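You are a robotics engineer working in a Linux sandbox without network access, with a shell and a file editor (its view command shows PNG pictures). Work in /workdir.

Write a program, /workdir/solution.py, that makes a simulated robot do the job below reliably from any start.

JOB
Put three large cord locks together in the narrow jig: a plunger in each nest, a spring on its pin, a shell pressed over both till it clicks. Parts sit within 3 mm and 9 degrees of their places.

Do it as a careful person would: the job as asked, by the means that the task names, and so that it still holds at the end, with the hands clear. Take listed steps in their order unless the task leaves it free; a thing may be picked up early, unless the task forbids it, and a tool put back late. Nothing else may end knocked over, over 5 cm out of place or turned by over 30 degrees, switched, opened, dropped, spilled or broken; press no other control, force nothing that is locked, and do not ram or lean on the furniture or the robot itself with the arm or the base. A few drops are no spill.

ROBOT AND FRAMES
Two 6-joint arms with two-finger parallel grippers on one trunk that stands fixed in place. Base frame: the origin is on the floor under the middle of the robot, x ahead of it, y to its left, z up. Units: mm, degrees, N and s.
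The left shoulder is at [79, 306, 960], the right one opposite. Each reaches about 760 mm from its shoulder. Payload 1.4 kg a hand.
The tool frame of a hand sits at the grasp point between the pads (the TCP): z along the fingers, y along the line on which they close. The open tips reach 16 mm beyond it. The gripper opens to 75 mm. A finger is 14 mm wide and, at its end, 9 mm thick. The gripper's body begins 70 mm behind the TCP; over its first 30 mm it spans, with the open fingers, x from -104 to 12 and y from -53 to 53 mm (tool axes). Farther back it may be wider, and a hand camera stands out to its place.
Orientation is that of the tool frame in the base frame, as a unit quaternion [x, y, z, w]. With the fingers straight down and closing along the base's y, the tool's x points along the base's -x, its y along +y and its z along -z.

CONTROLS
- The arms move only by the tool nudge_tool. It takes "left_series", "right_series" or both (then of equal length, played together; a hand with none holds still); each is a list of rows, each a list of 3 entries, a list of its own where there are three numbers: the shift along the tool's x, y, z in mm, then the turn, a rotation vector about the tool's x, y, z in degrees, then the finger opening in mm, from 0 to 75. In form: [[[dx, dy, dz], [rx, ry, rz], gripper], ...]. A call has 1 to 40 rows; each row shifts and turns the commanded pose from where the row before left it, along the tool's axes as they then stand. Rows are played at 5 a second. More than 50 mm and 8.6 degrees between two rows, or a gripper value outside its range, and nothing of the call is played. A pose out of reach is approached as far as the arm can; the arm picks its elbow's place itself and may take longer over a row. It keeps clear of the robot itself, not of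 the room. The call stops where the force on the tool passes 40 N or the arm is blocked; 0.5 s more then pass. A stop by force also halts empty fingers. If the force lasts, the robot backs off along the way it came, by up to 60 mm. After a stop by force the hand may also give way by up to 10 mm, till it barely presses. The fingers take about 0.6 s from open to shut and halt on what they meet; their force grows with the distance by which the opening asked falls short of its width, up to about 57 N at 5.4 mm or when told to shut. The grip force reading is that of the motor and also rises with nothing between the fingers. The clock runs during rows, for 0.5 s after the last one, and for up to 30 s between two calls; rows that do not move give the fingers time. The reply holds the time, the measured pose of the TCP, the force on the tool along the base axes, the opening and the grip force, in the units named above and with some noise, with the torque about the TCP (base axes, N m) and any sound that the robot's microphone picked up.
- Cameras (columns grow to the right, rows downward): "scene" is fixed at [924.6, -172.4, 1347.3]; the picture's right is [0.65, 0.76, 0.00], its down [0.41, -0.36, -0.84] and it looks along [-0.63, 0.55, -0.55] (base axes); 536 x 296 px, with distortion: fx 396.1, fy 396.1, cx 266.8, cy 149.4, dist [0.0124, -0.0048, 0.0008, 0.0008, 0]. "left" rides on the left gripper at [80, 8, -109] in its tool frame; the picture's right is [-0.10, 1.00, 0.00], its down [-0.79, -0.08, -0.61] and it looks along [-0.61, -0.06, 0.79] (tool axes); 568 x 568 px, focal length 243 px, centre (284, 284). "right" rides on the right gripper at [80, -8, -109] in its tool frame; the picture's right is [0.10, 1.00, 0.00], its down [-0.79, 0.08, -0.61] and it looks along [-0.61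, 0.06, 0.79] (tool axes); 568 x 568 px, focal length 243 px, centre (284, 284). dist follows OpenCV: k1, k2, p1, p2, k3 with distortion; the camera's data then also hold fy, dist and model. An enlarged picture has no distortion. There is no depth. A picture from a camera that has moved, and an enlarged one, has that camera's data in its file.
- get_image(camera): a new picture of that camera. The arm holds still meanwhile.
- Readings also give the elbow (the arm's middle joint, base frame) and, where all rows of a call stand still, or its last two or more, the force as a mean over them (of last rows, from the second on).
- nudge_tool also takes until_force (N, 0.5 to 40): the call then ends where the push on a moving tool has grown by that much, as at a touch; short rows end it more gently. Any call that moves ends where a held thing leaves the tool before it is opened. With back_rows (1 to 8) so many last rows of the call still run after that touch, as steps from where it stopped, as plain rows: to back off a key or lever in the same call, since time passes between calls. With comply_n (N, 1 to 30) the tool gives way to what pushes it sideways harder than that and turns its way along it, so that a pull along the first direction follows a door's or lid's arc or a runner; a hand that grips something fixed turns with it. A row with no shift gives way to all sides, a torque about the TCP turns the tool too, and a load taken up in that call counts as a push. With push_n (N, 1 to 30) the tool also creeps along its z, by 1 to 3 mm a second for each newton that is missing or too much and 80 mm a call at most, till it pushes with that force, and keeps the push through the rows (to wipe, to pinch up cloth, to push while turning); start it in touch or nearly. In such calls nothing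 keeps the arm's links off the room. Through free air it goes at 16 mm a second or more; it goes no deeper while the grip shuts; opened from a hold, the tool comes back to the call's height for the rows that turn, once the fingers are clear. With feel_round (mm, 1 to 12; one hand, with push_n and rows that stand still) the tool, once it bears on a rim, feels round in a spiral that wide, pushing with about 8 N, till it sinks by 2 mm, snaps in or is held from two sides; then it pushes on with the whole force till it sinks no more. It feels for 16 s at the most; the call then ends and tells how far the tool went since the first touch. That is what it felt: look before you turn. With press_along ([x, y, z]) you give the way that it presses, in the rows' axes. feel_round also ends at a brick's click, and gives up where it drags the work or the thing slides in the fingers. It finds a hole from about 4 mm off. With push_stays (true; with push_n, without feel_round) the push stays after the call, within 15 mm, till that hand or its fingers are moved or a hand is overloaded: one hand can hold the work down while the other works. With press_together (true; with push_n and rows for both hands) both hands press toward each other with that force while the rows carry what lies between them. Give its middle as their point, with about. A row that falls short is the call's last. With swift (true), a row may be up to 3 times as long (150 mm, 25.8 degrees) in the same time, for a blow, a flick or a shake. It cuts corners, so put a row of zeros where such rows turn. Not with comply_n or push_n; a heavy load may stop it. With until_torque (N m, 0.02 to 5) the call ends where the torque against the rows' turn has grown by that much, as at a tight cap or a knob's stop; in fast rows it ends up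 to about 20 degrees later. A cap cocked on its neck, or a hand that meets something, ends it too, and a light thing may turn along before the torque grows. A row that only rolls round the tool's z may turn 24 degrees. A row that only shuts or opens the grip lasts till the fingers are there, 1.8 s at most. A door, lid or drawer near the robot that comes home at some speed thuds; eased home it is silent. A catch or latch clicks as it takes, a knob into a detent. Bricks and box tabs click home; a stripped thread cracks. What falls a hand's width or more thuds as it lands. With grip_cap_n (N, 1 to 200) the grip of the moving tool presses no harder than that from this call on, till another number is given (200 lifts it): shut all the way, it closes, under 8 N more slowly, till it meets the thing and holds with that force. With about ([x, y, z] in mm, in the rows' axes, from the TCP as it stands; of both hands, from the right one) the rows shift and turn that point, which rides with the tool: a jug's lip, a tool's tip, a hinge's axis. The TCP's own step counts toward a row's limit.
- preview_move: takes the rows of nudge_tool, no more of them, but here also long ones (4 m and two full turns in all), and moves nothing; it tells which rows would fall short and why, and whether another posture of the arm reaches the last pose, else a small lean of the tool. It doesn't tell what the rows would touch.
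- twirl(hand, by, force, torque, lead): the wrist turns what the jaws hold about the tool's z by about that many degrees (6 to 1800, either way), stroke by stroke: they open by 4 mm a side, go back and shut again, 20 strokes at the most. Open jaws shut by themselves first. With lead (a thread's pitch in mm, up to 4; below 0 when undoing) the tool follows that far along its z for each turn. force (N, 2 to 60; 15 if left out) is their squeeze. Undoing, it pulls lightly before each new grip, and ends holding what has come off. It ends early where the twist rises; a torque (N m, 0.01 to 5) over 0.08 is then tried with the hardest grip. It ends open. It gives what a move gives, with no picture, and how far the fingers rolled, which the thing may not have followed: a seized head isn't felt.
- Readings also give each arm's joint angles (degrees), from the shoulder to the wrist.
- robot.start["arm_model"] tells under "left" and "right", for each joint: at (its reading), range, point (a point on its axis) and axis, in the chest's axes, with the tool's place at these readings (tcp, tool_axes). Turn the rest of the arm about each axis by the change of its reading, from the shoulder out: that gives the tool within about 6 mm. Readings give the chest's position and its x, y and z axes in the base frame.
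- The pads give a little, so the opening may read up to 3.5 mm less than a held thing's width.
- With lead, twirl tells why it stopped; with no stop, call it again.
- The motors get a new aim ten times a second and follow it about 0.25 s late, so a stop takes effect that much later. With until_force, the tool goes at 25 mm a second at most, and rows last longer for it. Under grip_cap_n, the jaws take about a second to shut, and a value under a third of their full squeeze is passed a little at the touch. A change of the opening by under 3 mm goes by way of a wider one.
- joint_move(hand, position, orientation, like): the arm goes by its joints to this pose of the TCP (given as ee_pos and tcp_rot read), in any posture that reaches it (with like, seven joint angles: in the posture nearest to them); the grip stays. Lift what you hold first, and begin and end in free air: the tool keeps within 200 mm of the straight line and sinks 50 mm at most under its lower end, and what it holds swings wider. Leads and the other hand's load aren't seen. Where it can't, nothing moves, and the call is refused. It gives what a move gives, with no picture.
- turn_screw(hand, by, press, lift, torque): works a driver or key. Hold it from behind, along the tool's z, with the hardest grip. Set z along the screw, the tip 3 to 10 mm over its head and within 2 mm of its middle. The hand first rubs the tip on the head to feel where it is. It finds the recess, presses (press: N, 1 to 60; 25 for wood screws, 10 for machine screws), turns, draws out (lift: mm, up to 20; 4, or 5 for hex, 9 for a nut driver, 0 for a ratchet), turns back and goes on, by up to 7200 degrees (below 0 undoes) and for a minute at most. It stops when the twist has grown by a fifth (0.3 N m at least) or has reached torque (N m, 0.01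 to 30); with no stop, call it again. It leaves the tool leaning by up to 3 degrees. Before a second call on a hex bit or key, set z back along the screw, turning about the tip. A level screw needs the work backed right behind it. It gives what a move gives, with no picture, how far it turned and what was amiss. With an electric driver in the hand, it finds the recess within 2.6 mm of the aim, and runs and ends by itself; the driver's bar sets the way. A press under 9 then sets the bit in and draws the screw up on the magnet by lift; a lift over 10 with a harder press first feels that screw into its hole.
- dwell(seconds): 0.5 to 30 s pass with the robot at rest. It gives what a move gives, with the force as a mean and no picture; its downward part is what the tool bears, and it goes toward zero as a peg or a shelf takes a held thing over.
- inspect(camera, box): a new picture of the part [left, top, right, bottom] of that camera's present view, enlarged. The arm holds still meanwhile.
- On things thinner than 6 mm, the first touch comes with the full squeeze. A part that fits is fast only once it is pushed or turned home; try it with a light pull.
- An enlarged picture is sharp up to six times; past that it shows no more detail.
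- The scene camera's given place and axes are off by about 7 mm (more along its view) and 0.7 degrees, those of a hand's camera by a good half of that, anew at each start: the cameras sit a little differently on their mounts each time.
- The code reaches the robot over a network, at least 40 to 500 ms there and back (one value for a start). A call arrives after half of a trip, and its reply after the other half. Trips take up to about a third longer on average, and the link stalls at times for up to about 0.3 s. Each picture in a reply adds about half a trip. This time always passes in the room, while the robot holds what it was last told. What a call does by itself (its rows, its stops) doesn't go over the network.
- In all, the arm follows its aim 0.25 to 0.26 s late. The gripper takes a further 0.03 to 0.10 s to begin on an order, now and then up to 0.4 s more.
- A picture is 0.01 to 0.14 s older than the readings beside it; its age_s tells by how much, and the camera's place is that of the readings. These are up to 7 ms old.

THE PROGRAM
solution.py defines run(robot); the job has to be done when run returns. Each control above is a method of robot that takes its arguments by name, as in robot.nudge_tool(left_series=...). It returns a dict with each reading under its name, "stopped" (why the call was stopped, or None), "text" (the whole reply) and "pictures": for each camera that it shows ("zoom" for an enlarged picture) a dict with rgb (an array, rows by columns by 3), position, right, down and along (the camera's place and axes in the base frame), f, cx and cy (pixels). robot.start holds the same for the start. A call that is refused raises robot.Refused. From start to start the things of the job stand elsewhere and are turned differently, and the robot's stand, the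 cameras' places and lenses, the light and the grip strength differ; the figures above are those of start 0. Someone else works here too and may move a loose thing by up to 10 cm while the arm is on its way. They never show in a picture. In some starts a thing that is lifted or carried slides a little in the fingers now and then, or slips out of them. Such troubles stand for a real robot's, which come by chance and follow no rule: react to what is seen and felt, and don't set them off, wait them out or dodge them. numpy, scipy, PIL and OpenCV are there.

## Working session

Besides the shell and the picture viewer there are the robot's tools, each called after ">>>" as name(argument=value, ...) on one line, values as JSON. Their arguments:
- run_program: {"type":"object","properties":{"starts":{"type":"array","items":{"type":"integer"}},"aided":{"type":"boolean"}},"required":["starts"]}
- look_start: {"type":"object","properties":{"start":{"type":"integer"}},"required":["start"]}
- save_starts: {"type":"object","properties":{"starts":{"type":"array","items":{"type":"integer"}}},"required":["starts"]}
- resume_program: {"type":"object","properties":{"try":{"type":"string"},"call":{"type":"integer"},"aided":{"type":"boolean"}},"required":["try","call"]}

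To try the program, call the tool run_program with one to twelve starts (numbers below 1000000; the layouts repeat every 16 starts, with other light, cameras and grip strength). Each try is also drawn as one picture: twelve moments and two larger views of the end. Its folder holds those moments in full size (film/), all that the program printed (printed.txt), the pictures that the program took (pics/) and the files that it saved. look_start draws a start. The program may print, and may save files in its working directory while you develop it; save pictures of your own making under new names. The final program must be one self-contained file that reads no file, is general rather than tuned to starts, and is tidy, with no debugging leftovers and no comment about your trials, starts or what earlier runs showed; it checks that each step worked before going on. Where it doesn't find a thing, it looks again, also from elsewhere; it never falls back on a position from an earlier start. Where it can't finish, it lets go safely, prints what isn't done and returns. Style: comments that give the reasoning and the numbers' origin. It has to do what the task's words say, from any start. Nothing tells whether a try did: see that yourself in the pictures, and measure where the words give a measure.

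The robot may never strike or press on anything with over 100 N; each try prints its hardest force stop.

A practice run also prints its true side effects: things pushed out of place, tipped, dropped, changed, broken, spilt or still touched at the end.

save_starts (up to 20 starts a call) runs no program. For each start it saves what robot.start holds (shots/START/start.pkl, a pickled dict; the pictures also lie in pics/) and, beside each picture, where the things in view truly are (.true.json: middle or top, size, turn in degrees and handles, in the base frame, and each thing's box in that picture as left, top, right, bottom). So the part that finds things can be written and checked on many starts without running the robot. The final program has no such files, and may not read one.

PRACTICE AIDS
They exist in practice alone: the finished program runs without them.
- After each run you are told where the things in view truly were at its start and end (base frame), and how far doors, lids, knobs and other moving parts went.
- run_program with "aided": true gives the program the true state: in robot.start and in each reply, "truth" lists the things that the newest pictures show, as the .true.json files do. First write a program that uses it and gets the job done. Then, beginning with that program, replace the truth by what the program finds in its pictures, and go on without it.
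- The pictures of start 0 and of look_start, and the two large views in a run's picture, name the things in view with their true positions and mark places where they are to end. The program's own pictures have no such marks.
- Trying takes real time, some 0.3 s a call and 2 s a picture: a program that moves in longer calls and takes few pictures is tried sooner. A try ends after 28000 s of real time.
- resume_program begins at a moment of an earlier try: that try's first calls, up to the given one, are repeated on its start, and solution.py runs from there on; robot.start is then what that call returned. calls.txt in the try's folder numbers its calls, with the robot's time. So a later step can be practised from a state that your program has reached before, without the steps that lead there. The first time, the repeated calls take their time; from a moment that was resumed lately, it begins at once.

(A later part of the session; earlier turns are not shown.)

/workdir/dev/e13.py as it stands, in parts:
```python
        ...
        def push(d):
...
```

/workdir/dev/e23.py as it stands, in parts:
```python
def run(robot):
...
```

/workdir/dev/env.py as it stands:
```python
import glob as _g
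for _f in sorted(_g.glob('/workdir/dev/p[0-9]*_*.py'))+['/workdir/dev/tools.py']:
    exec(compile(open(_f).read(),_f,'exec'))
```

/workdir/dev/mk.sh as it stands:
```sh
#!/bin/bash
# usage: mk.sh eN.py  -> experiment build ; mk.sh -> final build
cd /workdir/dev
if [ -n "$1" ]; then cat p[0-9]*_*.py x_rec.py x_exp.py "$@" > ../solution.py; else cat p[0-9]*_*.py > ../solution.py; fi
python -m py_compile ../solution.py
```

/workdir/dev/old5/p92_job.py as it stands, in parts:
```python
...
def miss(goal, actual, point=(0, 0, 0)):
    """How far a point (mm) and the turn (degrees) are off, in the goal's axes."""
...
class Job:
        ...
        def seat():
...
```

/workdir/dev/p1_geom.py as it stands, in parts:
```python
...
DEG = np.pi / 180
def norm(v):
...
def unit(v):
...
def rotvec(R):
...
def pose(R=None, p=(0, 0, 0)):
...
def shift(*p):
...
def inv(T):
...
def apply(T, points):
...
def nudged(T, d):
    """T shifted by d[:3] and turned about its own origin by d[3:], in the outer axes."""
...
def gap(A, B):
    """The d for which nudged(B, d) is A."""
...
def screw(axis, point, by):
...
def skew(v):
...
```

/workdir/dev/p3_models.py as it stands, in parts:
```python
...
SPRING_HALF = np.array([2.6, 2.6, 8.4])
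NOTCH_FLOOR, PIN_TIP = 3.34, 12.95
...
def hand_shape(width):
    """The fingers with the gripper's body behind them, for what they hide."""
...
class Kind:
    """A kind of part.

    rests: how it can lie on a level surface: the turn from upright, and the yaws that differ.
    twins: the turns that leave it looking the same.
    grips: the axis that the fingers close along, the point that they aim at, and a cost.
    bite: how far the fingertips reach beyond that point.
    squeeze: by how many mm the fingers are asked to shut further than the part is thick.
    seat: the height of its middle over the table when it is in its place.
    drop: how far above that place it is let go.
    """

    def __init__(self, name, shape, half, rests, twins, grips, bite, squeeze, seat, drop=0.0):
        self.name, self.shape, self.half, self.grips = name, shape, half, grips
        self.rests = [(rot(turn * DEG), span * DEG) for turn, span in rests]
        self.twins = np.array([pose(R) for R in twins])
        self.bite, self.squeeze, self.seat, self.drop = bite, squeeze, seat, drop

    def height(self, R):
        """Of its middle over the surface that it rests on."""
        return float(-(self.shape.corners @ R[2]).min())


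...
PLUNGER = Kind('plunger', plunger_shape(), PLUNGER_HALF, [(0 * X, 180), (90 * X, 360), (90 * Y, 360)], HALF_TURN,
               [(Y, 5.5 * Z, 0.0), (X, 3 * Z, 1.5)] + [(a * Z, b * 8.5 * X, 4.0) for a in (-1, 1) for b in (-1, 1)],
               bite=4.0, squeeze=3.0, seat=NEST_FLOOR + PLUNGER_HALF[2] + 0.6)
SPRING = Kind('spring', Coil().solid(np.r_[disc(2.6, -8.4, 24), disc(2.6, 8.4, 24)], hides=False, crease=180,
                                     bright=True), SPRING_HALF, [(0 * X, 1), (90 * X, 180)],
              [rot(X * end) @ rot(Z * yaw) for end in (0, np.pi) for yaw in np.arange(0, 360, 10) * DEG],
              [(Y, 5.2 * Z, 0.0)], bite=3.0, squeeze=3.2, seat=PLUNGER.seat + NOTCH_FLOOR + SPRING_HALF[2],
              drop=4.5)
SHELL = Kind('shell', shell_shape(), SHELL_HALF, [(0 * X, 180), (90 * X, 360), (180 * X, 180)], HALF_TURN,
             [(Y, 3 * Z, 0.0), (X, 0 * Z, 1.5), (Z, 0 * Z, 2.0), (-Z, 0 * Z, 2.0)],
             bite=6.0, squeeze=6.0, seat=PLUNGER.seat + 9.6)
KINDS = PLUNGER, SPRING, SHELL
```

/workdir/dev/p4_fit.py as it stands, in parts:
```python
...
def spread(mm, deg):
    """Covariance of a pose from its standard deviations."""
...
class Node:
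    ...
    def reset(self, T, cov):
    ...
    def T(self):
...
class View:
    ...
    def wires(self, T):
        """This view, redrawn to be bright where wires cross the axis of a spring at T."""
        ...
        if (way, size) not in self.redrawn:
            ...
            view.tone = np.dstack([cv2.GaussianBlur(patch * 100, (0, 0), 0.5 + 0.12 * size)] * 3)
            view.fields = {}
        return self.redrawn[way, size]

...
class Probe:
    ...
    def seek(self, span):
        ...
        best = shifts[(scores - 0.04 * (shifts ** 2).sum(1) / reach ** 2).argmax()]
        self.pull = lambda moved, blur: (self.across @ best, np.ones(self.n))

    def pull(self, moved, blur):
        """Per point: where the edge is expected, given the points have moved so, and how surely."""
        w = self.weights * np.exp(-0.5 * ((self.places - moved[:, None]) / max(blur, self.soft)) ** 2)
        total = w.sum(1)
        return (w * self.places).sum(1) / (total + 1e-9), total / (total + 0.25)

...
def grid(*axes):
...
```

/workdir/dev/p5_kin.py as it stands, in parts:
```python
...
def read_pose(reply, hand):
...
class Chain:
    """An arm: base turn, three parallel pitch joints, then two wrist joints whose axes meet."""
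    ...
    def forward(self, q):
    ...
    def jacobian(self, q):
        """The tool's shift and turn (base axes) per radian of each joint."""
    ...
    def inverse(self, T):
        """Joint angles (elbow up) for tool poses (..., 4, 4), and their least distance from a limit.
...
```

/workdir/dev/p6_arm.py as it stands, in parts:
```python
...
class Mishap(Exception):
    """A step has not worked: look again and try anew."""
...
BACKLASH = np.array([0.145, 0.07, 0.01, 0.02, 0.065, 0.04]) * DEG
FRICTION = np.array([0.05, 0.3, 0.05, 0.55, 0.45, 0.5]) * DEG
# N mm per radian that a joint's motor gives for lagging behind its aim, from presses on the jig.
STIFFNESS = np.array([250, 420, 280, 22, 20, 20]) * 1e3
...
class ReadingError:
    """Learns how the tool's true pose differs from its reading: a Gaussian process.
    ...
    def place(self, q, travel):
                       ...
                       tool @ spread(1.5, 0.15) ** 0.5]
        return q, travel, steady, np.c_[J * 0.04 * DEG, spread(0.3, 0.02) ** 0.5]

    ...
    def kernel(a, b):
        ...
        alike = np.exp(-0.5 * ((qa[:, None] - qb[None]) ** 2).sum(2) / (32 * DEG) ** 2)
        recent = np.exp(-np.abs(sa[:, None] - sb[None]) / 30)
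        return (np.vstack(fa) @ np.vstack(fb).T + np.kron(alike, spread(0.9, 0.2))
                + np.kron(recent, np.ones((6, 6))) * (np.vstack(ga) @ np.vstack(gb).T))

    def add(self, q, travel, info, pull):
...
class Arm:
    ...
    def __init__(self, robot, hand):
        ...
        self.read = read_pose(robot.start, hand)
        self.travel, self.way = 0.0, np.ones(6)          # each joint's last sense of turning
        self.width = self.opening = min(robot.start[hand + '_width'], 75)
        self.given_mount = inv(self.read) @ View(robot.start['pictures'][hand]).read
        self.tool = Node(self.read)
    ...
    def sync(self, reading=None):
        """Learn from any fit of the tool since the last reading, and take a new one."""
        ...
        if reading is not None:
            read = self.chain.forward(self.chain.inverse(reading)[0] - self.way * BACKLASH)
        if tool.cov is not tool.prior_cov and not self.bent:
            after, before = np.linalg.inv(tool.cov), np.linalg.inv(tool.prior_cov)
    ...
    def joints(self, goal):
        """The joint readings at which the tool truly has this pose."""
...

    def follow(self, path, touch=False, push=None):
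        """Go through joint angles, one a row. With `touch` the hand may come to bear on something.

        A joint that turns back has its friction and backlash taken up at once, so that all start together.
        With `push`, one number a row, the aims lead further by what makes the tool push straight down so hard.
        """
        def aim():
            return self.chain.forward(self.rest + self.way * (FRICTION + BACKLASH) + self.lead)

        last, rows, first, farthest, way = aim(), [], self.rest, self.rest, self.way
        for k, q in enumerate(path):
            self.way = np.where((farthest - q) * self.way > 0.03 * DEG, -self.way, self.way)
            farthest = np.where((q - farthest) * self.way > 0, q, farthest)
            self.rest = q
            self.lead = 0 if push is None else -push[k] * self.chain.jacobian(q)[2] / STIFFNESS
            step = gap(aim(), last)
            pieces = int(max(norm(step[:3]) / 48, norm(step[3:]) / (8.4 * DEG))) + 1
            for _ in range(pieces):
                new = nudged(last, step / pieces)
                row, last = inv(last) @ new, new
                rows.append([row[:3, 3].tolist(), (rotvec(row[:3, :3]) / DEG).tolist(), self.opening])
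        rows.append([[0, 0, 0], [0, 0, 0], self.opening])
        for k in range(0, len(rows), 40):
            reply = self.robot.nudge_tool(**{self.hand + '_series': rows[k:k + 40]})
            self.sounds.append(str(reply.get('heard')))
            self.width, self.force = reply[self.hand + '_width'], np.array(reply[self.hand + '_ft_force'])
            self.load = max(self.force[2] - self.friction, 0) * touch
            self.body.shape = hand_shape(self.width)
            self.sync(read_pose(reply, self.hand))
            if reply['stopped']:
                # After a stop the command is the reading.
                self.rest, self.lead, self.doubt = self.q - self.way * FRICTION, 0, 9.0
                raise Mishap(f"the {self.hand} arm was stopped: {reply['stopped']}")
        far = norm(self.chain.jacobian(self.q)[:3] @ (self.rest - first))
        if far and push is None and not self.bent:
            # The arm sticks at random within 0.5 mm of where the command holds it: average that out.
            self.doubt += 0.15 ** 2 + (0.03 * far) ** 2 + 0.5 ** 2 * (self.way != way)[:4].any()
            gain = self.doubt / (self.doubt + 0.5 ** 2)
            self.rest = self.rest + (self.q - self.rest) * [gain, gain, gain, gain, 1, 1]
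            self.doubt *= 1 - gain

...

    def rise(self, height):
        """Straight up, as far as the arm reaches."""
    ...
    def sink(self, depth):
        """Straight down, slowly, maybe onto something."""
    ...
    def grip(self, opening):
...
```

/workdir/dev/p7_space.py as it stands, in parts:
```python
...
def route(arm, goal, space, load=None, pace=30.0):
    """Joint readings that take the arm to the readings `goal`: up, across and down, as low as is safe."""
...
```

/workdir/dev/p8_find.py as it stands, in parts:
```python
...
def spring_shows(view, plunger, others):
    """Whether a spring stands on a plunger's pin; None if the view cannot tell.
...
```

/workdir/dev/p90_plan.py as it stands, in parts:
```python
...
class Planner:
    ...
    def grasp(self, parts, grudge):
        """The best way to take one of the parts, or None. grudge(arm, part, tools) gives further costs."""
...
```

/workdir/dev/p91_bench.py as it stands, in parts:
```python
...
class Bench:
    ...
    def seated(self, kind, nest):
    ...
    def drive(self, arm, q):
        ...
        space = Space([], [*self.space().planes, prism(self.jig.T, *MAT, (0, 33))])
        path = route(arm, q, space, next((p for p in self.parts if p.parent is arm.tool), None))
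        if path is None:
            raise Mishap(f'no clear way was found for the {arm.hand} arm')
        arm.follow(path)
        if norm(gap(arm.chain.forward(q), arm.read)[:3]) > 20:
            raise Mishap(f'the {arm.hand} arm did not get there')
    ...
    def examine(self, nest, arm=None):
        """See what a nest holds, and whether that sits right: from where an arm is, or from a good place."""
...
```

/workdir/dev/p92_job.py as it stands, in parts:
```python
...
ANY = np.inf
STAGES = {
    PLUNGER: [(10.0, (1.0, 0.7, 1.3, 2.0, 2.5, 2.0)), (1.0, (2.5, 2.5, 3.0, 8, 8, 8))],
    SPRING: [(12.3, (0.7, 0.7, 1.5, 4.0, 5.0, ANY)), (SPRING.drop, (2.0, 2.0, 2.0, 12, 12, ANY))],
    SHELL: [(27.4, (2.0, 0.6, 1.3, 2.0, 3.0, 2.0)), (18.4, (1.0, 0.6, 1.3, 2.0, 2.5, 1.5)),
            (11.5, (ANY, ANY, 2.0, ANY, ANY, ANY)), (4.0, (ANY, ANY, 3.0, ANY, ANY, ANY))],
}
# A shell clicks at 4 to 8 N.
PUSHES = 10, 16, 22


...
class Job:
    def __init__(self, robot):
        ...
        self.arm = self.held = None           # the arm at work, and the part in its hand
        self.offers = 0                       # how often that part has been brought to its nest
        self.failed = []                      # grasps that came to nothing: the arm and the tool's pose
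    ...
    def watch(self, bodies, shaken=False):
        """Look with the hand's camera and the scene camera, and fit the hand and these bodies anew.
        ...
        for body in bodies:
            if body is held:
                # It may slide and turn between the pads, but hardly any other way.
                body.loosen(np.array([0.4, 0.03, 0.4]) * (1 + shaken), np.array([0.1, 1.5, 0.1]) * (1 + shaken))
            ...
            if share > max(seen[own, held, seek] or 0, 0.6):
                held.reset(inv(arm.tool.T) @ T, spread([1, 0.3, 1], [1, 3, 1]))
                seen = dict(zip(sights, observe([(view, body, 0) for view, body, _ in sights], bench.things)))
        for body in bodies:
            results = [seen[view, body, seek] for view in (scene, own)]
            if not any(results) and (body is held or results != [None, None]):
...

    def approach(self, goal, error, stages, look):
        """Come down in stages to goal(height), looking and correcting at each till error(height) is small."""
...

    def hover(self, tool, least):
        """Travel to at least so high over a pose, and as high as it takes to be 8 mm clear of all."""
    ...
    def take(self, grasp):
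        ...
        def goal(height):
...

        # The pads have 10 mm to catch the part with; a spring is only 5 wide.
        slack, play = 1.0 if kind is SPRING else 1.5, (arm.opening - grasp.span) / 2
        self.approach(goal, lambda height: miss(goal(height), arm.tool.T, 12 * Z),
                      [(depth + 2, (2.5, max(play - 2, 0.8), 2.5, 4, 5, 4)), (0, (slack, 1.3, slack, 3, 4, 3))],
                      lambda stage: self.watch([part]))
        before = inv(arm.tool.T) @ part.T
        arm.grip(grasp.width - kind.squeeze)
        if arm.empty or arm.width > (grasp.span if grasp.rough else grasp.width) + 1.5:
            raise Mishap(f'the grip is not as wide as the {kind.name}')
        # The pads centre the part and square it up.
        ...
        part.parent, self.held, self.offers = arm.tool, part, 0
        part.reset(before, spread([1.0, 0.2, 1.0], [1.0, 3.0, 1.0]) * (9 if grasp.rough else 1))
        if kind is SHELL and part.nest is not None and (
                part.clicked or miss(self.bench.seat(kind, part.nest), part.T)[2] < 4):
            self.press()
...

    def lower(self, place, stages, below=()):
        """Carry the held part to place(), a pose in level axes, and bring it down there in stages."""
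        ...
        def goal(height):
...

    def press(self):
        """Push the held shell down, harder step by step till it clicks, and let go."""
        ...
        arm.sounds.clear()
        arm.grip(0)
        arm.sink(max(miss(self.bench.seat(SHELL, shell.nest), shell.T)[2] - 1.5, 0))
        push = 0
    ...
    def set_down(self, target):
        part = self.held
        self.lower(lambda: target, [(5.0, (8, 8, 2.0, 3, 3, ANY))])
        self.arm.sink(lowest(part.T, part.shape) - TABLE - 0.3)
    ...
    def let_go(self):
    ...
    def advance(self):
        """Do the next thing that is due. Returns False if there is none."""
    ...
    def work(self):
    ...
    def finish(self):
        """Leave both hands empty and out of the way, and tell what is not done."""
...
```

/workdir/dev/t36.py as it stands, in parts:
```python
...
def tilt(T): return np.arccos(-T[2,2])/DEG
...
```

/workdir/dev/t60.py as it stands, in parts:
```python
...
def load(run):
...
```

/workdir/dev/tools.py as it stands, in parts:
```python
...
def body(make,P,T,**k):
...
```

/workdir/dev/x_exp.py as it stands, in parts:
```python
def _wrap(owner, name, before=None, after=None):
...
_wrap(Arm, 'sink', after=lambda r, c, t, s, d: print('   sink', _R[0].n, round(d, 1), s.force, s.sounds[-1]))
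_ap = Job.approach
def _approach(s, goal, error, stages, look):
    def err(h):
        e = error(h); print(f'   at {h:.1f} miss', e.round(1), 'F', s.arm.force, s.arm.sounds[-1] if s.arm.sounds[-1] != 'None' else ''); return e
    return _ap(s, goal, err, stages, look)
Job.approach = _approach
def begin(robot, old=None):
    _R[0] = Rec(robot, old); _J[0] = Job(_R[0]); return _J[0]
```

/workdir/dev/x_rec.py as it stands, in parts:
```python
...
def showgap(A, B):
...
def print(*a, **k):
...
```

```bash
cd /workdir/dev; python - <<'E'
s=open('p4_fit.py').read()
s=s.replace("            view.fields = {}\n        return self.redrawn[way, size]","            view.fields, view.redrawn = {}, {}\n        return self.redrawn[way, size]")
s=s.replace("""        self.pull = lambda moved, blur: (self.across @ best, np.ones(self.n))
""","""        self.places, self.weights = (self.across @ best)[:, None], None
""")
s=s.replace('''and how surely."""
        w = self.weights''','''and how surely."""
        if self.weights is None:
            return self.places[:, 0], np.ones(self.n)
        w = self.weights''')
open('p4_fit.py','w').write(s)
E
cat > t70.py <<'E'
from t60 import *
np.set_printoptions(precision=2,suppress=True,linewidth=250,formatter={'float':lambda v:f'{v:5.2f}'})
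for run in('022_start0','022_start8'):
    st=pickle.load(open(glob.glob(f'/workdir/runs/{run}*/rec.pkl')[0],'rb')); LOG=[l for l in pickle.load(open(f'gp_{run}.pkl','rb')) if l[0]=='left']; ch=Chain(st,'left')
    M=[]
    for h,n,q,tr,way,info,pull in LOG:
        if M and tr-M[-1][2]<0.5: M[-1][4]=M[-1][4]+info; M[-1][5]=M[-1][5]+pull
        else: M.append([n,q,tr,way,info,pull])
    E=ReadingError(ch)
    def score(bl,rec=(0.04,0.3,0.02,30),post=(0.9,0.2,32),show=False,j1=0):
        P=[]
        for n,q,tr,way,info,pull in M:
            q_,t_,steady,recent=E.place(q,tr); J=ch.jacobian(q)
            P.append((q,tr,np.c_[steady,J*way*bl*DEG],np.c_[J*rec[0]*DEG,J[:,0]*j1*DEG,spread(rec[1],rec[2])**.5]))
        qa,sa,fa,ga=[np.array(v) for v in zip(*P)]
        alike=np.exp(-0.5*((qa[:,None]-qa[None])**2).sum(2)/(post[2]*DEG)**2); recent=np.exp(-np.abs(sa[:,None]-sa[None])/rec[3])
        K=np.vstack(fa)@np.vstack(fa).T+np.kron(alike,spread(*post[:2]))+np.kron(recent,np.ones((6,6)))*(np.vstack(ga)@np.vstack(ga).T)+np.kron(np.eye(len(M)),spread(.1,.02))
        I=block_diag(*[m[4] for m in M]); p=np.concatenate([m[5] for m in M])
        A=np.eye(len(I))+I@K; al=np.linalg.solve(A,p)
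        ll=0.5*p@K@al-0.5*np.linalg.slogdet(A)[1]
        if show: print('  backlash coef',(np.vstack(fa).T@al)[-6:]*bl)
        return ll
    b=score(0); print(run,len(M))
    print(' bl',[round(score(x,show=x==.1)-b,1) for x in(.03,.1)]); b=score(.06)
    print(' j1',[round(score(.06,j1=x)-b,1) for x in(.03,.06,.1)])
    print(' recj',[round(score(.06,rec=(x,.3,.02,30))-b,1) for x in(.01,.02,.06,.1)])
    print(' recmm',[round(score(.06,rec=(.04,x,.02,30))-b,1) for x in(.1,.2,.45,.7)])
    print(' recdeg',[round(score(.06,rec=(.04,.3,x,30))-b,1) for x in(.005,.05,.1)])
    print(' reclen',[round(score(.06,rec=(.04,.3,.02,x))-b,1) for x in(3,10,100,300)])
    print(' post',[round(score(.06,post=x)-b,1) for x in((.5,.2,32),(1.5,.2,32),(.9,.1,32),(.9,.4,32),(.9,.2,20),(.9,.2,50))])
E
OMP_NUM_THREADS=2 timeout 500 python t70.py
```

```text
022_start0 132
  backlash coef [ 0.01 -0.01 -0.02 -0.02  0.01 -0.02]
 bl [np.float64(0.6), np.float64(-5.6)]
 j1 [np.float64(17.8), np.float64(41.1), np.float64(49.7)]
 recj [np.float64(-86.0), np.float64(-50.2), np.float64(7.6), np.float64(-37.2)]
 recmm [np.float64(-36.5), np.float64(-14.4), np.float64(1.0), np.float64(-31.2)]
 recdeg [np.float64(-0.2), np.float64(-1.4), np.float64(-16.0)]
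 reclen [np.float64(-17.3), np.float64(1.7), np.float64(-77.6), np.float64(-226.1)]
 post [np.float64(-15.8), np.float64(-3.4), np.float64(-60.2), np.float64(4.3), np.float64(-2.1), np.float64(-26.6)]
022_start8 176
  backlash coef [ 0.01 -0.01 -0.00 -0.01 -0.02 -0.02]
 bl [np.float64(7.5), np.float64(1.1)]
 j1 [np.float64(40.6), np.float64(88.7), np.float64(105.7)]
 recj [np.float64(-299.6), np.float64(-176.4), np.float64(54.8), np.float64(17.0)]
 recmm [np.float64(-61.1), np.float64(-28.1), np.float64(17.8), np.float64(-3.7)]
 recdeg [np.float64(-1.6), np.float64(1.8), np.float64(-17.4)]
 reclen [np.float64(28.9), np.float64(50.3), np.float64(-256.9), np.float64(-699.6)]
 post [np.float64(-0.3), np.float64(-10.6), np.float64(-41.8), np.float64(2.0), np.float64(-1.0), np.float64(-16.3)]
```

```bash
cd /workdir/dev; cat > t71.py <<'E'
from t60 import *
np.set_printoptions(precision=2,suppress=True,linewidth=250,formatter={'float':lambda v:f'{v:5.2f}'})
import sys
out={}
for run in('022_start0','022_start8'):
    st=pickle.load(open(glob.glob(f'/workdir/runs/{run}*/rec.pkl')[0],'rb')); LOG=[l for l in pickle.load(open(f'gp_{run}.pkl','rb')) if l[0]=='left']; ch=Chain(st,'left')
    S=pickle.load(open(f'slim_{run}.pkl','rb')); S=S[1] if isinstance(S,tuple) else S
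    M=[]
    for h,n,q,tr,way,info,pull in LOG:
        if M and tr-M[-1][2]<0.5: M[-1][4]=M[-1][4]+info; M[-1][5]=M[-1][5]+pull
        else: M.append([n,q,tr,way,info,pull])
    E=ReadingError(ch); P=[]; Js=[]
    for n,q,tr,way,info,pull in M:
        q_,t_,steady,recent=E.place(q,tr); J=ch.jacobian(q); Js.append(J)
        P.append((q,tr,steady,np.c_[J*0.04*DEG,spread(.3,.02)**.5]))
    qa,sa,fa,ga=[np.array(v) for v in zip(*P)]
    alike=np.exp(-0.5*((qa[:,None]-qa[None])**2).sum(2)/(32*DEG)**2); recent=np.exp(-np.abs(sa[:,None]-sa[None])/15)
    W=block_diag(*[J*np.array([.15,.06,.04,.06,.08,.05])*DEG for J in Js])
    K=np.vstack(fa)@np.vstack(fa).T+np.kron(alike,spread(.9,.3))+np.kron(recent,np.ones((6,6)))*(np.vstack(ga)@np.vstack(ga).T)*.3+np.kron(np.eye(len(M)),spread(.1,.02))+W@W.T
    I=block_diag(*[m[4] for m in M]); p=np.concatenate([m[5] for m in M]); al=np.linalg.solve(np.eye(len(I))+I@K,p)
    res=(W.T@al).reshape(-1,6)*np.array([.15,.06,.04,.06,.08,.05])
    moves=[(n,ch.inverse(read_pose(r,'left'))[0]/DEG,r['time'],len(k['left_series']),(ch.jacobian(ch.inverse(read_pose(r,'left'))[0]).T@np.r_[r['left_ft_force'],1e3*np.array(r['left_ft_torque'])])/1e3) for n,(nm,k,r) in enumerate(S,1) if nm=='nudge_tool' and 'left_series' in k]
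    rows=[]
    for m,r in zip(M,res):
        pm=[x for x in moves if x[0]<=m[0]][-4:]; d=np.diff([x[1] for x in pm],axis=0)
        rows.append((m[0],m[3],r-m[3]*BACKLASH/DEG,d,pm[-1][4]))
    out[run]=rows
    if run[-1]=='8':
        for n,way,slack,d,tau in rows[3:75]: print(n,int(way[0]),f'link-motor {slack[0]:5.2f}','last moves',d[:,0],f'tau {tau[0]:.2f}')
    for j in range(6):
        sl=np.array([r[2][j] for r in rows]); w=np.array([r[1][j] for r in rows]); tau=np.array([r[4][j] for r in rows])
        print(j,'sd',sl.std().round(3),'corr way',np.corrcoef(sl,w)[0,1].round(2),'corr tau',np.corrcoef(sl,tau)[0,1].round(2),'tau sd',tau.std().round(2))
pickle.dump(out,open('slack.pkl','wb'))
E
OMP_NUM_THREADS=2 timeout 500 python t71.py
```

```text
0 sd 0.157 corr way -0.86 corr tau 0.48 tau sd 0.3
1 sd 0.061 corr way -0.92 corr tau 0.47 tau sd 0.88
2 sd 0.012 corr way -0.63 corr tau 0.27 tau sd 1.19
3 sd 0.028 corr way -0.62 corr tau 0.07 tau sd 0.92
4 sd 0.071 corr way -0.91 corr tau 0.0 tau sd 0.13
5 sd 0.042 corr way -0.96 corr tau 0.5 tau sd 0.16
39 -1 link-motor  0.23 last moves [-0.56  0.40 -0.25] tau 0.21
42 -1 link-motor  0.18 last moves [ 0.40 -0.25 -0.22] tau -0.45
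46 -1 link-motor  0.18 last moves [-0.22  0.04 -12.66] tau 0.27
47 -1 link-motor -0.01 last moves [-0.22  0.04 -12.66] tau 0.27
53 1 link-motor -0.10 last moves [-12.66  0.92  0.03] tau -0.23
56 -1 link-motor  0.19 last moves [ 0.92  0.03 -0.50] tau -0.11
59 -1 link-motor  0.16 last moves [ 0.03 -0.50 -0.09] tau 0.06
66 1 link-motor -0.18 last moves [-0.06  0.04 34.43] tau 0.07
67 1 link-motor -0.07 last moves [-0.06  0.04 34.43] tau 0.07
73 -1 link-motor  0.04 last moves [ 0.04 34.43 -1.16] tau -0.35
77 -1 link-motor  0.17 last moves [-1.16  0.55 -0.27] tau -0.11
80 -1 link-motor  0.09 last moves [ 0.55 -0.27 -0.00] tau -0.03
84 -1 link-motor  0.08 last moves [-0.00 -0.09 -31.56] tau 0.04
85 -1 link-motor -0.08 last moves [-0.00 -0.09 -31.56] tau 0.04
91 -1 link-motor  0.32 last moves [-31.56  0.93 -0.36] tau 0.40
94 -1 link-motor  0.18 last moves [ 0.93 -0.36 -0.66] tau 0.39
97 -1 link-motor  0.16 last moves [-0.36 -0.66 -0.60] tau 0.29
100 -1 link-motor  0.14 last moves [-0.66 -0.60 -0.02] tau 0.27
103 -1 link-motor  0.15 last moves [-0.60 -0.02 -0.66] tau -0.09
109 -1 link-motor  0.16 last moves [-0.66 -0.26 -0.04] tau -0.41
113 -1 link-motor  0.18 last moves [-0.26 -0.04 -0.08] tau 0.25
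117 -1 link-motor  0.10 last moves [-0.04 -0.08 -0.40] tau 0.80
123 -1 link-motor  0.10 last moves [-0.40 -2.12 -0.04] tau -0.30
126 1 link-motor -0.18 last moves [-2.12 -0.04  1.28] tau 0.19
129 1 link-motor -0.13 last moves [-0.04  1.28  1.13] tau -0.50
132 1 link-motor -0.14 last moves [ 1.28  1.13  0.06] tau -0.64
138 -1 link-motor  0.17 last moves [ 0.06 -1.64 -0.39] tau 0.41
141 1 link-motor -0.10 last moves [-1.64 -0.39  0.64] tau -0.25
144 1 link-motor -0.11 last moves [-0.39  0.64  0.15] tau -0.39
147 1 link-motor -0.11 last moves [ 0.64  0.15  1.02] tau -0.23
150 1 link-motor -0.08 last moves [ 0.15  1.02  0.68] tau -0.61
156 -1 link-motor  0.18 last moves [ 0.68 -0.47 -0.13] tau 0.28
157 -1 link-motor  0.10 last moves [ 0.68 -0.47 -0.13] tau 0.28
161 1 link-motor  0.07 last moves [-0.47 -0.13 38.32] tau 0.32
167 -1 link-motor  0.20 last moves [38.32 -0.70 -0.00] tau 0.33
173 -1 link-motor -0.02 last moves [-0.00  0.15 -0.03] tau -0.22
175 1 link-motor -0.16 last moves [ 0.15 -0.03  1.01] tau -0.13
183 1 link-motor -0.17 last moves [ 1.01 -0.51  0.40] tau -0.35
186 1 link-motor -0.17 last moves [-0.51  0.40  0.07] tau -0.21
190 -1 link-motor  0.10 last moves [ 0.07 -0.00 -36.74] tau -0.25
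191 -1 link-motor -0.04 last moves [ 0.07 -0.00 -36.74] tau -0.25
197 -1 link-motor  0.13 last moves [-36.74  1.09 -0.44] tau 0.01
200 -1 link-motor  0.14 last moves [ 1.09 -0.44 -0.18] tau 0.20
203 -1 link-motor  0.14 last moves [-0.44 -0.18 -0.08] tau 0.14
209 1 link-motor -0.12 last moves [-0.08 -1.27  0.79] tau -0.07
212 -1 link-motor  0.17 last moves [-1.27  0.79 -0.30] tau 0.07
218 1 link-motor -0.15 last moves [-0.30 -0.57  0.58] tau -0.51
221 1 link-motor -0.10 last moves [-0.57  0.58  0.11] tau -0.50
227 -1 link-motor  0.14 last moves [ 0.11 -1.19  0.15] tau -0.25
233 -1 link-motor  0.16 last moves [ 0.15 -0.80  0.01] tau 0.38
234 -1 link-motor  0.18 last moves [ 0.15 -0.80  0.01] tau 0.38
238 1 link-motor -0.15 last moves [-0.80  0.01  2.24] tau -0.08
244 -1 link-motor  0.15 last moves [ 2.24  0.34 -0.98] tau 0.91
247 -1 link-motor  0.14 last moves [ 0.34 -0.98 -0.84] tau 0.10
250 -1 link-motor  0.17 last moves [-0.98 -0.84 -0.43] tau -0.54
256 1 link-motor -0.14 last moves [-0.43 -0.44  0.46] tau 0.07
260 1 link-motor -0.13 last moves [-0.44  0.46  0.14] tau -0.09
264 1 link-motor -0.01 last moves [ 0.46  0.14 18.44] tau -0.07
270 1 link-motor -0.11 last moves [18.44  0.62  0.04] tau -0.16
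276 1 link-motor -0.18 last moves [ 0.04  0.04  0.09] tau -0.33
278 -1 link-motor  0.11 last moves [ 0.04  0.09 -2.40] tau 0.08
286 1 link-motor -0.11 last moves [-2.40 -0.06  0.50] tau -0.07
289 -1 link-motor  0.14 last moves [-0.06  0.50 -0.24] tau -0.20
292 -1 link-motor  0.07 last moves [ 0.50 -0.24 -0.17] tau 0.05
296 -1 link-motor  0.10 last moves [-0.17 -0.04 -15.75] tau 0.35
297 -1 link-motor  0.08 last moves [-0.17 -0.04 -15.75] tau 0.35
303 1 link-motor -0.13 last moves [-15.75 -1.81  0.54] tau -0.09
306 1 link-motor -0.15 last moves [-1.81  0.54 -0.01] tau -0.46
307 1 link-motor -0.15 last moves [-1.81  0.54 -0.01] tau -0.46
311 1 link-motor -0.11 last moves [ 0.54 -0.01  1.26] tau -0.18
317 1 link-motor -0.14 last moves [ 1.26  0.05 -0.05] tau -0.15
320 1 link-motor -0.11 last moves [ 0.05 -0.05  0.36] tau -0.12
0 sd 0.143 corr way -0.87 corr tau 0.39 tau sd 0.35
1 sd 0.057 corr way -0.91 corr tau 0.48 tau sd 1.44
2 sd 0.013 corr way -0.66 corr tau 0.27 tau sd 1.47
3 sd 0.027 corr way -0.64 corr tau -0.24 tau sd 1.01
4 sd 0.079 corr way -0.91 corr tau 0.03 tau sd 0.14
5 sd 0.045 corr way -0.95 corr tau 0.5 tau sd 0.13
```

```bash
cd /workdir/dev
python - <<'E'
s=open('p6_arm.py').read()
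s=s.replace('''FRICTION = np.array([0.05, 0.3, 0.05, 0.55, 0.45, 0.5]) * DEG
''','''FRICTION = np.array([0.06, 0.33, 0.12, 0.55, 0.35, 0.45]) * DEG
# The base and the last two joints move the tool out of the arm's plane.
SIDEWAYS = np.array([True, False, False, False, True, True])
# The base joint comes slowly to its angle from so far, so that its backlash ends up on a known side.
RUN_UP = np.array([0.5, 0, 0, 0, 0, 0]) * DEG
# A hand that pitches by so much for each mm that it comes down keeps shoulder, elbow and wrist all
# turning one way. Otherwise one of them sticks, and the tool strays by up to 3 mm.
RAKE = 0.2 * DEG
''')
s=s.replace("np.c_[J * 0.04 * DEG, spread(0.3, 0.02) ** 0.5]","np.c_[J * 0.045 * DEG, spread(0.33, 0.02) ** 0.5]")
s=s.replace("sb[None]) / 30)","sb[None]) / 25)").replace("np.kron(alike, spread(0.9, 0.2))","np.kron(alike, spread(0.9, 0.28))")
s=s.replace('''        self.travel, self.way = 0.0, np.ones(6)          # each joint's last sense of turning
''','''        self.travel, self.way = 0.0, np.ones(6)          # each joint's last sense of turning
        self.idle = np.zeros(6, bool)                    # joints whose aims rest amid their slack
''')
s=s.replace('''            read = self.chain.forward(self.chain.inverse(reading)[0] - self.way * BACKLASH)
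''','''            motors = self.chain.inverse(reading)[0]
            q = motors - self.way * BACKLASH
            if self.idle[0]:
                q[0] = np.clip(self.q[0], motors[0] - BACKLASH[0], motors[0] + BACKLASH[0])
            read = self.chain.forward(q)
''')
a=s.index("    def follow("); b=s.index("    def rise(")
s=s[:a]+'''    def follow(self, path, touch=False, push=None):
        """Go through joint angles, one a row. With `touch` the hand may come to bear on something.

        A joint that turns back has its friction and backlash taken up at once, so that all start together.
        A sideways joint that is not needed is aimed at the middle of them, where the aim's jitter
        does not move it. With `push`, one number a row, the aims lead further by what makes the tool
        push straight down so hard.
        """
        def aim():
            return self.chain.forward(self.rest + self.way * ~self.idle * (FRICTION + BACKLASH) + self.lead)

        last, rows, first, farthest = aim(), [], self.rest, self.rest
        self.idle = SIDEWAYS & (np.abs(np.array(path) - first).max(0) < 0.02 * DEG)
        for k, q in enumerate(path):
            self.way = np.where((farthest - q) * self.way > 0.03 * DEG, -self.way, self.way)
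            farthest = np.where((q - farthest) * self.way > 0, q, farthest)
            self.rest = q
            self.lead = 0 if push is None else -push[k] * self.chain.jacobian(q)[2] / STIFFNESS
            step = gap(aim(), last)
            pieces = int(max(norm(step[:3]) / 48, norm(step[3:]) / (8.4 * DEG))) + 1
            for _ in range(pieces):
                new = nudged(last, step / pieces)
                row, last = inv(last) @ new, new
                rows.append([row[:3, 3].tolist(), (rotvec(row[:3, :3]) / DEG).tolist(), self.opening])
        rows.append([[0, 0, 0], [0, 0, 0], self.opening])
        for k in range(0, len(rows), 40):
            reply = self.robot.nudge_tool(**{self.hand + '_series': rows[k:k + 40]})
            self.sounds.append(str(reply.get('heard')))
            self.width, self.force = reply[self.hand + '_width'], np.array(reply[self.hand + '_ft_force'])
            self.load = max(self.force[2] - self.friction, 0) * touch
            self.body.shape = hand_shape(self.width)
            self.sync(read_pose(reply, self.hand))
            if reply['stopped']:
                # After a stop the command is the reading.
                self.rest, self.lead, self.doubt = self.q - self.way * ~self.idle * FRICTION, 0, 9.0
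                raise Mishap(f"the {self.hand} arm was stopped: {reply['stopped']}")
        far = norm(self.chain.jacobian(self.q)[:3] @ (self.rest - first))
        if far > 0.01 and push is None and not self.bent:
            # The arm stops at random within 0.5 mm of where the command holds it: average that out.
            self.doubt += 0.2 ** 2 + (0.03 * far) ** 2
            gain = self.doubt / (self.doubt + 0.5 ** 2)
            self.rest = self.rest + (self.q - self.rest) * [gain * (not self.idle[0]), gain, gain, gain, 1, 1]
            self.doubt *= 1 - gain

    def line(self, start, end, pace):
        """Joint angles that take the tool straight from one set to another, `pace` mm a row."""
        a, b = self.chain.forward(start), self.chain.forward(end)
        step = gap(b, a)
        count = int(max(norm(step[:3]) / pace, norm(step[3:]) / (6 * DEG))) + 1
        return list(self.chain.inverse(np.array([nudged(a, step * (k + 1) / count) for k in range(count)]))[0])

    def raked(self, tool, point, height):
        """The pose from which the hand comes down by a height to `tool`. `point`, in the tool's frame, goes straight."""
        axis = self.chain.jacobian(self.chain.inverse(tool)[0])[3:, 1]
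        return shift(0, 0, height) @ screw(axis, apply(tool, point), -RAKE * height) @ tool

    def spare(self, q, point, kept):
        """Joint angles that put a point of the hand where q does, as far as they can without the joints `kept`."""
        target, q = apply(self.chain.forward(q), point), np.where(kept, self.rest, q)
        ways = np.array([[1, 0, 0, 0, 0, 0], [0, 1, 0, -1, 0, 0], [0, 0, 1, -1, 0, 0]]).T[:, int(kept[0]):]
        for _ in range(2):
            T, J = self.chain.forward(q), self.chain.jacobian(q)
            moves = (J[:3] - skew(T[:3, :3] @ point) @ J[3:]) @ ways
            q = q + ways @ np.linalg.lstsq(moves, target - apply(T, point), rcond=None)[0]
        return q

    def aside(self, goal, point):
        """How far a point of the hand is from its goal across the arm's plane, which a descent does not mend."""
        return (apply(self.tool.T, point) - apply(goal, point)) @ self.chain.jacobian(self.q)[3:, 1]

    def land(self, goal, point, leeway):
        """Come down on a pose in free air, always in the same way, till the readings are within a leeway."""
        for attempt in range(8):
            q = self.joints(goal)
            # The last two joints are too sticky for small turns.
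            q = self.spare(q, point, (np.arange(6) > 3) & (np.abs(q - self.rest) < 0.9 * DEG))
            tool = self.chain.forward(q)
            path = self.chain.inverse(np.array([self.raked(tool, point, h) for h in (8, 8, 8, 5.4, 2.7, 0)]))[0]
            path -= np.outer([1, 1, 0.5, 0, 0, 0], RUN_UP)
            self.follow([*self.line(self.rest, path[0], 8), *path[1:]])
            self.friction += 0.5 * (self.force[2] - self.friction)
            if (abs(self.aside(goal, point)) < leeway * (1 + 0.1 * attempt)
                    and norm(apply(self.tool.T, point) - apply(goal, point)) < 1 + leeway):
                return

    def descend(self, goal, point):
        """Go on down to a pose, in the arm's plane. What is amiss in that plane is mended in the first row."""
        q = self.spare(self.joints(goal(0)), point, SIDEWAYS)
        height = (apply(self.chain.forward(self.rest), point) - apply(self.chain.forward(q), point))[2]
        heights = np.linspace(height, 0, int(abs(height) / 2.5) + 2)[1:]
        self.follow([self.spare(self.joints(goal(h)), point, SIDEWAYS) for h in heights], True)

'''+s[b:]
open('p6_arm.py','w').write(s)

s=open('p91_bench.py').read()
s=s.replace('''        path = route(arm, q, space, next((p for p in self.parts if p.parent is arm.tool), None))
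''','''        run_up = RUN_UP * np.sign(q[0] - arm.q[0])
        path = route(arm, q - run_up, space, next((p for p in self.parts if p.parent is arm.tool), None))
''').replace("        arm.follow(path)\n","        arm.follow([*path, q - run_up, q - run_up / 2, q])\n")
open('p91_bench.py','w').write(s)
E
grep -n "descend\|gentle" p*.py x_*.py
```

```text
p6_arm.py:275:    def descend(self, goal, point):
p92_job.py:79:            self.arm.descend(goal(height), touch=stage > 0)
```

```bash
cd /workdir/dev; python - <<'E'
s=open('p3_models.py').read()
s=s.replace("    squeeze: by how many mm the fingers are asked to shut further than the part is thick.\n","")
s=s.replace("bite, squeeze, seat, drop=0.0","bite, seat, drop=0.0").replace("self.bite, self.squeeze, self.seat, self.drop = bite, squeeze, seat, drop","self.bite, self.seat, self.drop = bite, seat, drop")
s=s.replace("bite=4.0, squeeze=3.0,","bite=4.0,").replace("bite=6.0, squeeze=6.0,","bite=6.0,")
s=s.replace("""[(Y, 5.2 * Z, 0.0)], bite=3.0, squeeze=3.2, seat=PLUNGER.seat + NOTCH_FLOOR + SPRING_HALF[2],
              drop=4.5)""","""[(Y, 4 * Z, 0.0)], bite=3.5, seat=PLUNGER.seat + NOTCH_FLOOR + SPRING_HALF[2], drop=5.0)""")
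open('p3_models.py','w').write(s)

s=open('p92_job.py').read()
a=s.index("    def approach("); b=s.index("    def hover(")
s=s[:a]+'''    def approach(self, goal, point, axes, stages, leeway, look):
        """Bring a point of the hand down in stages to goal(height), and check it by eye at each.

        At the first stage it tries till it is within a leeway across the arm's plane. If it is out of
        bounds at a later one, it goes back up and returns False.
        """
        arm, key = self.arm, stages[:3][-1][0]

        def aim(height):
            return arm.raked(goal(key), point, height - key) if height > key else goal(height)

        def within(height, limits):
            frame = pose(axes(), apply(aim(height), point))
            return np.abs(miss(frame, arm.tool.T @ inv(aim(height)) @ frame) / limits).max() < 1

        top, limits = stages[0]
        for attempt in range(8):
            arm.land(aim(top), point, leeway + (attempt == 0))
            look(0)
            # The joints' jitter is of the order of the limits, so these widen a little with each try.
            more = 1 + 0.12 * attempt
            if within(top, more * np.array(limits)) and abs(arm.aside(aim(top), point)) < more * leeway:
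                break
        else:
            raise Mishap('the hand did not get to its place')
        for stage, (height, limits) in enumerate(stages[1:], 1):
            arm.descend(lambda above: aim(height + above), point)
            look(stage)
            if not within(height, limits):
                arm.rise(top - height)
                return False
        return True

'''+s[b:]
a=s.index("        # The pads have 10 mm to catch"); b=s.index("        if arm.empty or arm.width >")
s=s[:a]+'''        # The pads have 10 mm to catch the part with; a spring is only 5 wide.
        slack, play = 1.5 if kind is SPRING else 2.0, (arm.opening - grasp.span) / 2
        stages = [(depth + 2, (2.5, max(play - 2, 1), 2.5, 4, 5, 4)), (0, (slack, 1.8, 1.5, 3, 4, 3))]
        if not any(self.approach(goal, 12 * Z, lambda: goal(0)[:3, :3], stages, min(0.3 * play, 1.0),
                                 lambda stage: self.watch([part])) for _ in range(4)):
            raise Mishap(f'the fingers did not get round the {kind.name}')
        before = inv(arm.tool.T) @ part.T
        arm.grip(0)
'''+s[b:]
s=s.replace('''        part.reset(before, spread([1.0, 0.2, 1.0], [1.0, 3.0, 1.0]) * (9 if grasp.rough else 1))
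''','''        part.reset(before, spread([1.0, 0.2, 1.0], [1.0, 3.0, 1.0]) * (9 if grasp.rough else 1))
        self.hold = None if grasp.rough else before
''')
s=s.replace('''        self.offers = 0                       # how often''','''        self.hold = None                      # where that part was when the fingers shut, if it has kept to that
        self.offers = 0                       # how often''')
s=s.replace('''            if body is held:
                # It may slide''','''            if body is held and held.kind is SPRING and self.hold is not None:
                # Between the fingers too little of it shows to tell its tilt. It only slides along itself.
                cov = spread(0.05, 0.1)
                cov[:3, :3] += np.outer(self.hold[:3, 2], self.hold[:3, 2]) * 2 ** 2
                held.reset(self.hold @ shift(0, 0, miss(self.hold, held.local)[2]), cov)
            elif body is held:
                # It may slide''')
s=s.replace('''                held.reset(inv(arm.tool.T) @ T, spread([1, 0.3, 1], [1, 3, 1]))
''','''                held.reset(inv(arm.tool.T) @ T, spread([1, 0.3, 1], [1, 3, 1]))
                if self.hold is not None and (np.abs(miss(self.hold, held.local)) > (3, 3, 9, 15, 15, ANY)).any():
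                    self.hold = None
''')
a=s.index("    def lower("); b=s.index("    def press(")
s=s[:a]+'''    def lower(self, place, stages, leeway, below=()):
        """Carry the held part to place() and bring it down there in stages.

        If it comes to rest on the way, the eyes may be a little off: the next tries are round about.
        """
        bench, arm, part, first = self.bench, self.arm, self.held, self.held.local

        def goal(height):
            return shift(offset + height * Z) @ place() @ inv(part.local)

        def look(stage):
            view = self.watch([*below, part], stage is None)
            if norm(miss(first, part.local)[3:]) > 9:
                raise Mishap(f'the {part.kind.name} has turned in the fingers')
            if part.kind is SHELL and below and not stage:
                if spring_shows(view, below[0], [t for t in bench.things if t is not below[0]]) is False:
                    bench.unsure.add(self.nest)
                    raise Mishap('the spring is not on its pin')

        offset = np.zeros(3)
        self.hover(goal(0), stages[0][0] + 14)
        look(None)
        along = unit((part.T[:3, 3] - arm.camera.node.T[:3, 3]) * [1, 1, 0])
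        for step in SEARCH:
            offset = step[0] * along + step[1] * np.cross(Z, along)
            foot = apply(inv(goal(0)), place()[:3, 3] + offset - part.kind.height(place()[:3, :3]) * Z)
            if self.approach(goal, foot, lambda: bench.jig.T[:3, :3], stages, leeway, look):
                return
        raise Mishap(f'the {part.kind.name} did not go in')

    def insert(self, target):
        bench, part, kind, nest = self.bench, self.held, self.held.kind, self.nest
        twin = inv(bench.seat(kind, nest)) @ target
        self.lower(lambda: bench.seat(kind, nest) @ twin, STAGES[kind], 0.45,
                   [] if kind is PLUNGER else [bench.seated(PLUNGER, nest)])
        part.nest = nest
        if kind is SHELL:
            self.press()
        else:
            self.let_go()
            bench.examine(nest, self.arm)

'''+s[b:]
s=s.replace("[(5.0, (8, 8, 2.0, 3, 3, ANY))])","[(5.0, (8, 8, 2.0, 3, 3, ANY))], 5.0)")
s=s.replace("        arm.grip(0)\n        arm.sink(max(","        arm.sink(max(")
a=s.index("STAGES = {"); b=s.index("# A shell clicks")
s=s[:a]+'''STAGES = {
    PLUNGER: [(10.0, (1.5, 1.2, 1.5, 2.0, 2.5, 2.0)), (1.0, (3.0, 3.0, 3.2, 8, 8, 8))],
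    SPRING: [(12.3, (1.2, 1.2, 1.5, 3.0, 3.0, ANY)), (SPRING.drop, (2.5, 2.5, 2.0, 12, 12, ANY))],
    SHELL: [(27.4, (1.5, 1.2, 1.5, 2.0, 2.5, 1.5)), (19.0, (2.5, 2.0, 2.5, 4, 4, 3)),
            (11.5, (ANY, ANY, 2.0, ANY, ANY, ANY)), (4.0, (ANY, ANY, 3.0, ANY, ANY, ANY))],
}
# Where to try, in mm along and across the hand camera's line of sight. Along it the eyes are less sure.
SEARCH = (0, 0), (0, 0), (1, 0), (-1, 0), (0, 0.9), (0, -0.9), (2, 0), (-2, 0)
'''+s[b:]
open('p92_job.py','w').write(s)

s=open('x_exp.py').read()
a=s.index("_ap = Job.approach"); b=s.index("def begin")
s=s[:a]+'''_ap = Job.approach
def _approach(s, goal, point, axes, stages, leeway, look):
    arm, key = s.arm, stages[:3][-1][0]
    def lk(stage):
        look(stage); h = stages[stage][0]; A = arm.raked(goal(key), point, h - key) if h > key else goal(h); F = pose(axes(), apply(A, point))
        print(f'   at {h:.1f} miss', miss(F, arm.tool.T @ inv(A) @ F).round(1), f'side {arm.aside(A, point):.1f} F{arm.force[2]:.0f} n{_N[0]}', arm.sounds[-1] if arm.sounds[-1] != 'None' else ''); _N[0] = 0
    _N[0] = 0
    r = _ap(s, goal, point, axes, stages, leeway, lk)
    if not r: print('   BLOCKED')
    return r
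Job.approach = _approach
_N = [0]
_wrap(Arm, 'follow', lambda *a, **k: _N.__setitem__(0, _N[0] + 1))
'''+s[b:]
open('x_exp.py','w').write(s)
E
cat > e24.py <<'E'
def run(robot, old=None):
    job = begin(robot, old); B = job.bench; R = _R[0]; rnd = np.random.default_rng(0)
    real = Job.approach
    def capture(s, goal, point, axes, stages, leeway, look):
        arm, part = s.arm, s.held
        if part is None or len(stages) < 2 or part.kind is PLUNGER or s.tested.get(part.kind): return real(s, goal, point, axes, stages, leeway, look)
        s.tested[part.kind] = 1; key = stages[:3][-1][0]; top = stages[0][0]
        real(s, goal, point, axes, stages[:1], 0.6, look)
        J = axes(); out = unit((part.T[:3, 3] - arm.chain.points[0]) * [1, 1, 0]); print('CAPTURE', part.kind.name, 'out in jig', J.T @ out, 'q', arm.q / DEG)
        offs = grid([-1.6, -0.8, 0, 0.8, 1.6], [-1.6, -0.8, 0, 0.8, 1.6]) if part.kind is SPRING else grid([-2, 0, 2], [-1.6, -0.8, 0, 0.8, 1.6])
        offs = offs[np.argsort(np.linalg.norm(offs, axis=1), kind='stable')]
        for k, o in enumerate(offs):
            g = lambda h: shift(J @ [*o, 0]) @ goal(h)
            aim = lambda h: arm.raked(g(key), point, h - key) if h > key else g(h)
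            arm.land(aim(top), point, 0.5)
            if k % 2 == 0: look(0)
            e0 = J.T @ (apply(arm.tool.T, point) - apply(goal(top), point)); es = []
            for h, _ in stages[1:3]:
                arm.descend(lambda a: aim(h + a), point)
                e = J.T @ (apply(arm.tool.T, point) - apply(goal(h), point)); es += [e.round(1), round(arm.force[2])]
                if e[2] > 2: break
            print('  TRY', o, 'top', e0.round(1), 'then', *es, 'hold', showgap(part.local, s.hold) if s.hold is not None else None)
            arm.rise(top - h)
        return real(s, goal, point, axes, stages, leeway, look)
    Job.approach = capture; job.tested = {}
    job.advance(); job.order = job.order[:3]
    job.work(); job.finish()
    print('END', R.n, R.t); _b.print('calls', R.n, 'time', R.t, 'setbacks', dict(job.setbacks))
E
./mk.sh e24.py
```

```text
(no output)
```

>>> run_program(starts=[8,24])

```text
start 8: the program ran to its end; ended at 561 s after 353 calls; force stops 0; side effects: none; picture: runs/026_start8/film.png
truly, at the start (base frame, mm): large lock plunger middle [542.0, 24.0, 761.0], turned -58.0 degrees; large lock spring middle [316.0, 4.0, 748.0], turned -157.0 degrees; large lock plunger middle [621.0, -148.0, 752.0], turned -105.0 degrees; large lock plunger middle [395.0, 184.0, 752.0], turned 48.0 degrees; large lock shell middle [354.0, 122.0, 754.0], turned 153.0 degrees; large lock shell middle [618.0, -66.0, 754.0], turned -66.0 degrees; large lock shell middle [409.0, -73.0, 754.0], turned 113.0 degrees; buckle socket half middle [206.0, 258.0, 746.0], turned -43.0 degrees; buckle prong half middle [140.0, 191.0, 746.0], turned -53.0 degrees; lock parts board middle [473.0, 12.0, 756.0], turned -49.0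 degrees; leaflet middle [679.0, 263.0, 873.0], turned -31.0 degrees
truly, at the end (base frame, mm): large lock plunger middle [502.0, 156.0, 770.0], turned -45.0 degrees; large lock spring middle [501.0, 156.0, 781.0], turned -180.0 degrees; large lock plunger middle [621.0, -148.0, 752.0], turned -105.0 degrees; large lock spring middle [462.0, -33.0, 757.0], turned -13.0 degrees; large lock plunger middle [395.0, 184.0, 752.0], turned 48.0 degrees; large lock spring middle [402.0, 4.0, 757.0], turned 141.0 degrees; large lock shell middle [502.0, 156.0, 779.0], turned 136.0 degrees; large lock shell middle [618.0, -66.0, 754.0], turned -66.0 degrees; large lock shell middle [409.0, -73.0, 754.0], turned 113.0 degrees; leaflet middle [342.0, 590.0, 873.0], turned -45.0 degrees; buckle socket half middle [141.0, 324.0, 746.0], turned -37.0 degrees; buckle socket half middle [206.0, 258.0, 746.0], turned -43.0 degrees; lock parts board middle [473.0, 12.0, 756.0], turned -49.0 degrees; buckle prong half middle [140.0, 191.0, 746.0], turned -53.0 degrees
[353] All three cord locks are put together.
calls 353 time 561.4 setbacks {}

start 24: the program ran to its end; ended at 655 s after 399 calls; force stops 0; side effects: none; picture: runs/026_start24/film.png
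truly, at the start (base frame, mm): large lock plunger middle [542.0, 24.0, 761.0], turned -58.0 degrees; large lock spring middle [316.0, 4.0, 748.0], turned -157.0 degrees; large lock plunger middle [621.0, -148.0, 752.0], turned -105.0 degrees; large lock plunger middle [395.0, 184.0, 752.0], turned 48.0 degrees; large lock spring middle [402.0, 4.0, 757.0], turned 141.0 degrees; large lock shell middle [354.0, 122.0, 754.0], turned 153.0 degrees; large lock shell middle [618.0, -66.0, 754.0], turned -66.0 degrees; large lock shell middle [409.0, -73.0, 754.0], turned 113.0 degrees; buckle socket half middle [206.0, 258.0, 746.0], turned -43.0 degrees; buckle prong half middle [140.0, 191.0, 746.0], turned -53.0 degrees; buckle socket half middle [141.0, 324.0, 746.0], turned -37.0 degrees; lock parts board middle [473.0, 12.0, 756.0], turned -49.0 degrees; leaflet middle [679.0, 263.0, 873.0], turned -31.0 degrees; leaflet middle [342.0, 590.0, 873.0], turned -45.0 degrees
truly, at the end (base frame, mm): large lock plunger middle [501.0, 156.0, 770.0], turned -45.0 degrees; large lock spring middle [501.0, 156.0, 781.0], turned 145.0 degrees; large lock plunger middle [621.0, -148.0, 752.0], turned -105.0 degrees; large lock spring middle [462.0, -33.0, 757.0], turned -13.0 degrees; large lock plunger middle [395.0, 184.0, 752.0], turned 48.0 degrees; large lock spring middle [402.0, 4.0, 757.0], turned 141.0 degrees; large lock shell middle [501.0, 156.0, 779.0], turned 135.0 degrees; large lock shell middle [618.0, -66.0, 754.0], turned -66.0 degrees; large lock shell middle [409.0, -73.0, 754.0], turned 113.0 degrees; leaflet middle [342.0, 590.0, 873.0], turned -45.0 degrees; buckle socket half middle [141.0, 324.0, 746.0], turned -37.0 degrees; buckle socket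 half middle [206.0, 258.0, 746.0], turned -43.0 degrees; lock parts board middle [473.0, 12.0, 756.0], turned -49.0 degrees; buckle prong half middle [140.0, 191.0, 746.0], turned -53.0 degrees
[399] All three cord locks are put together.
calls 399 time 654.9 setbacks {}
```

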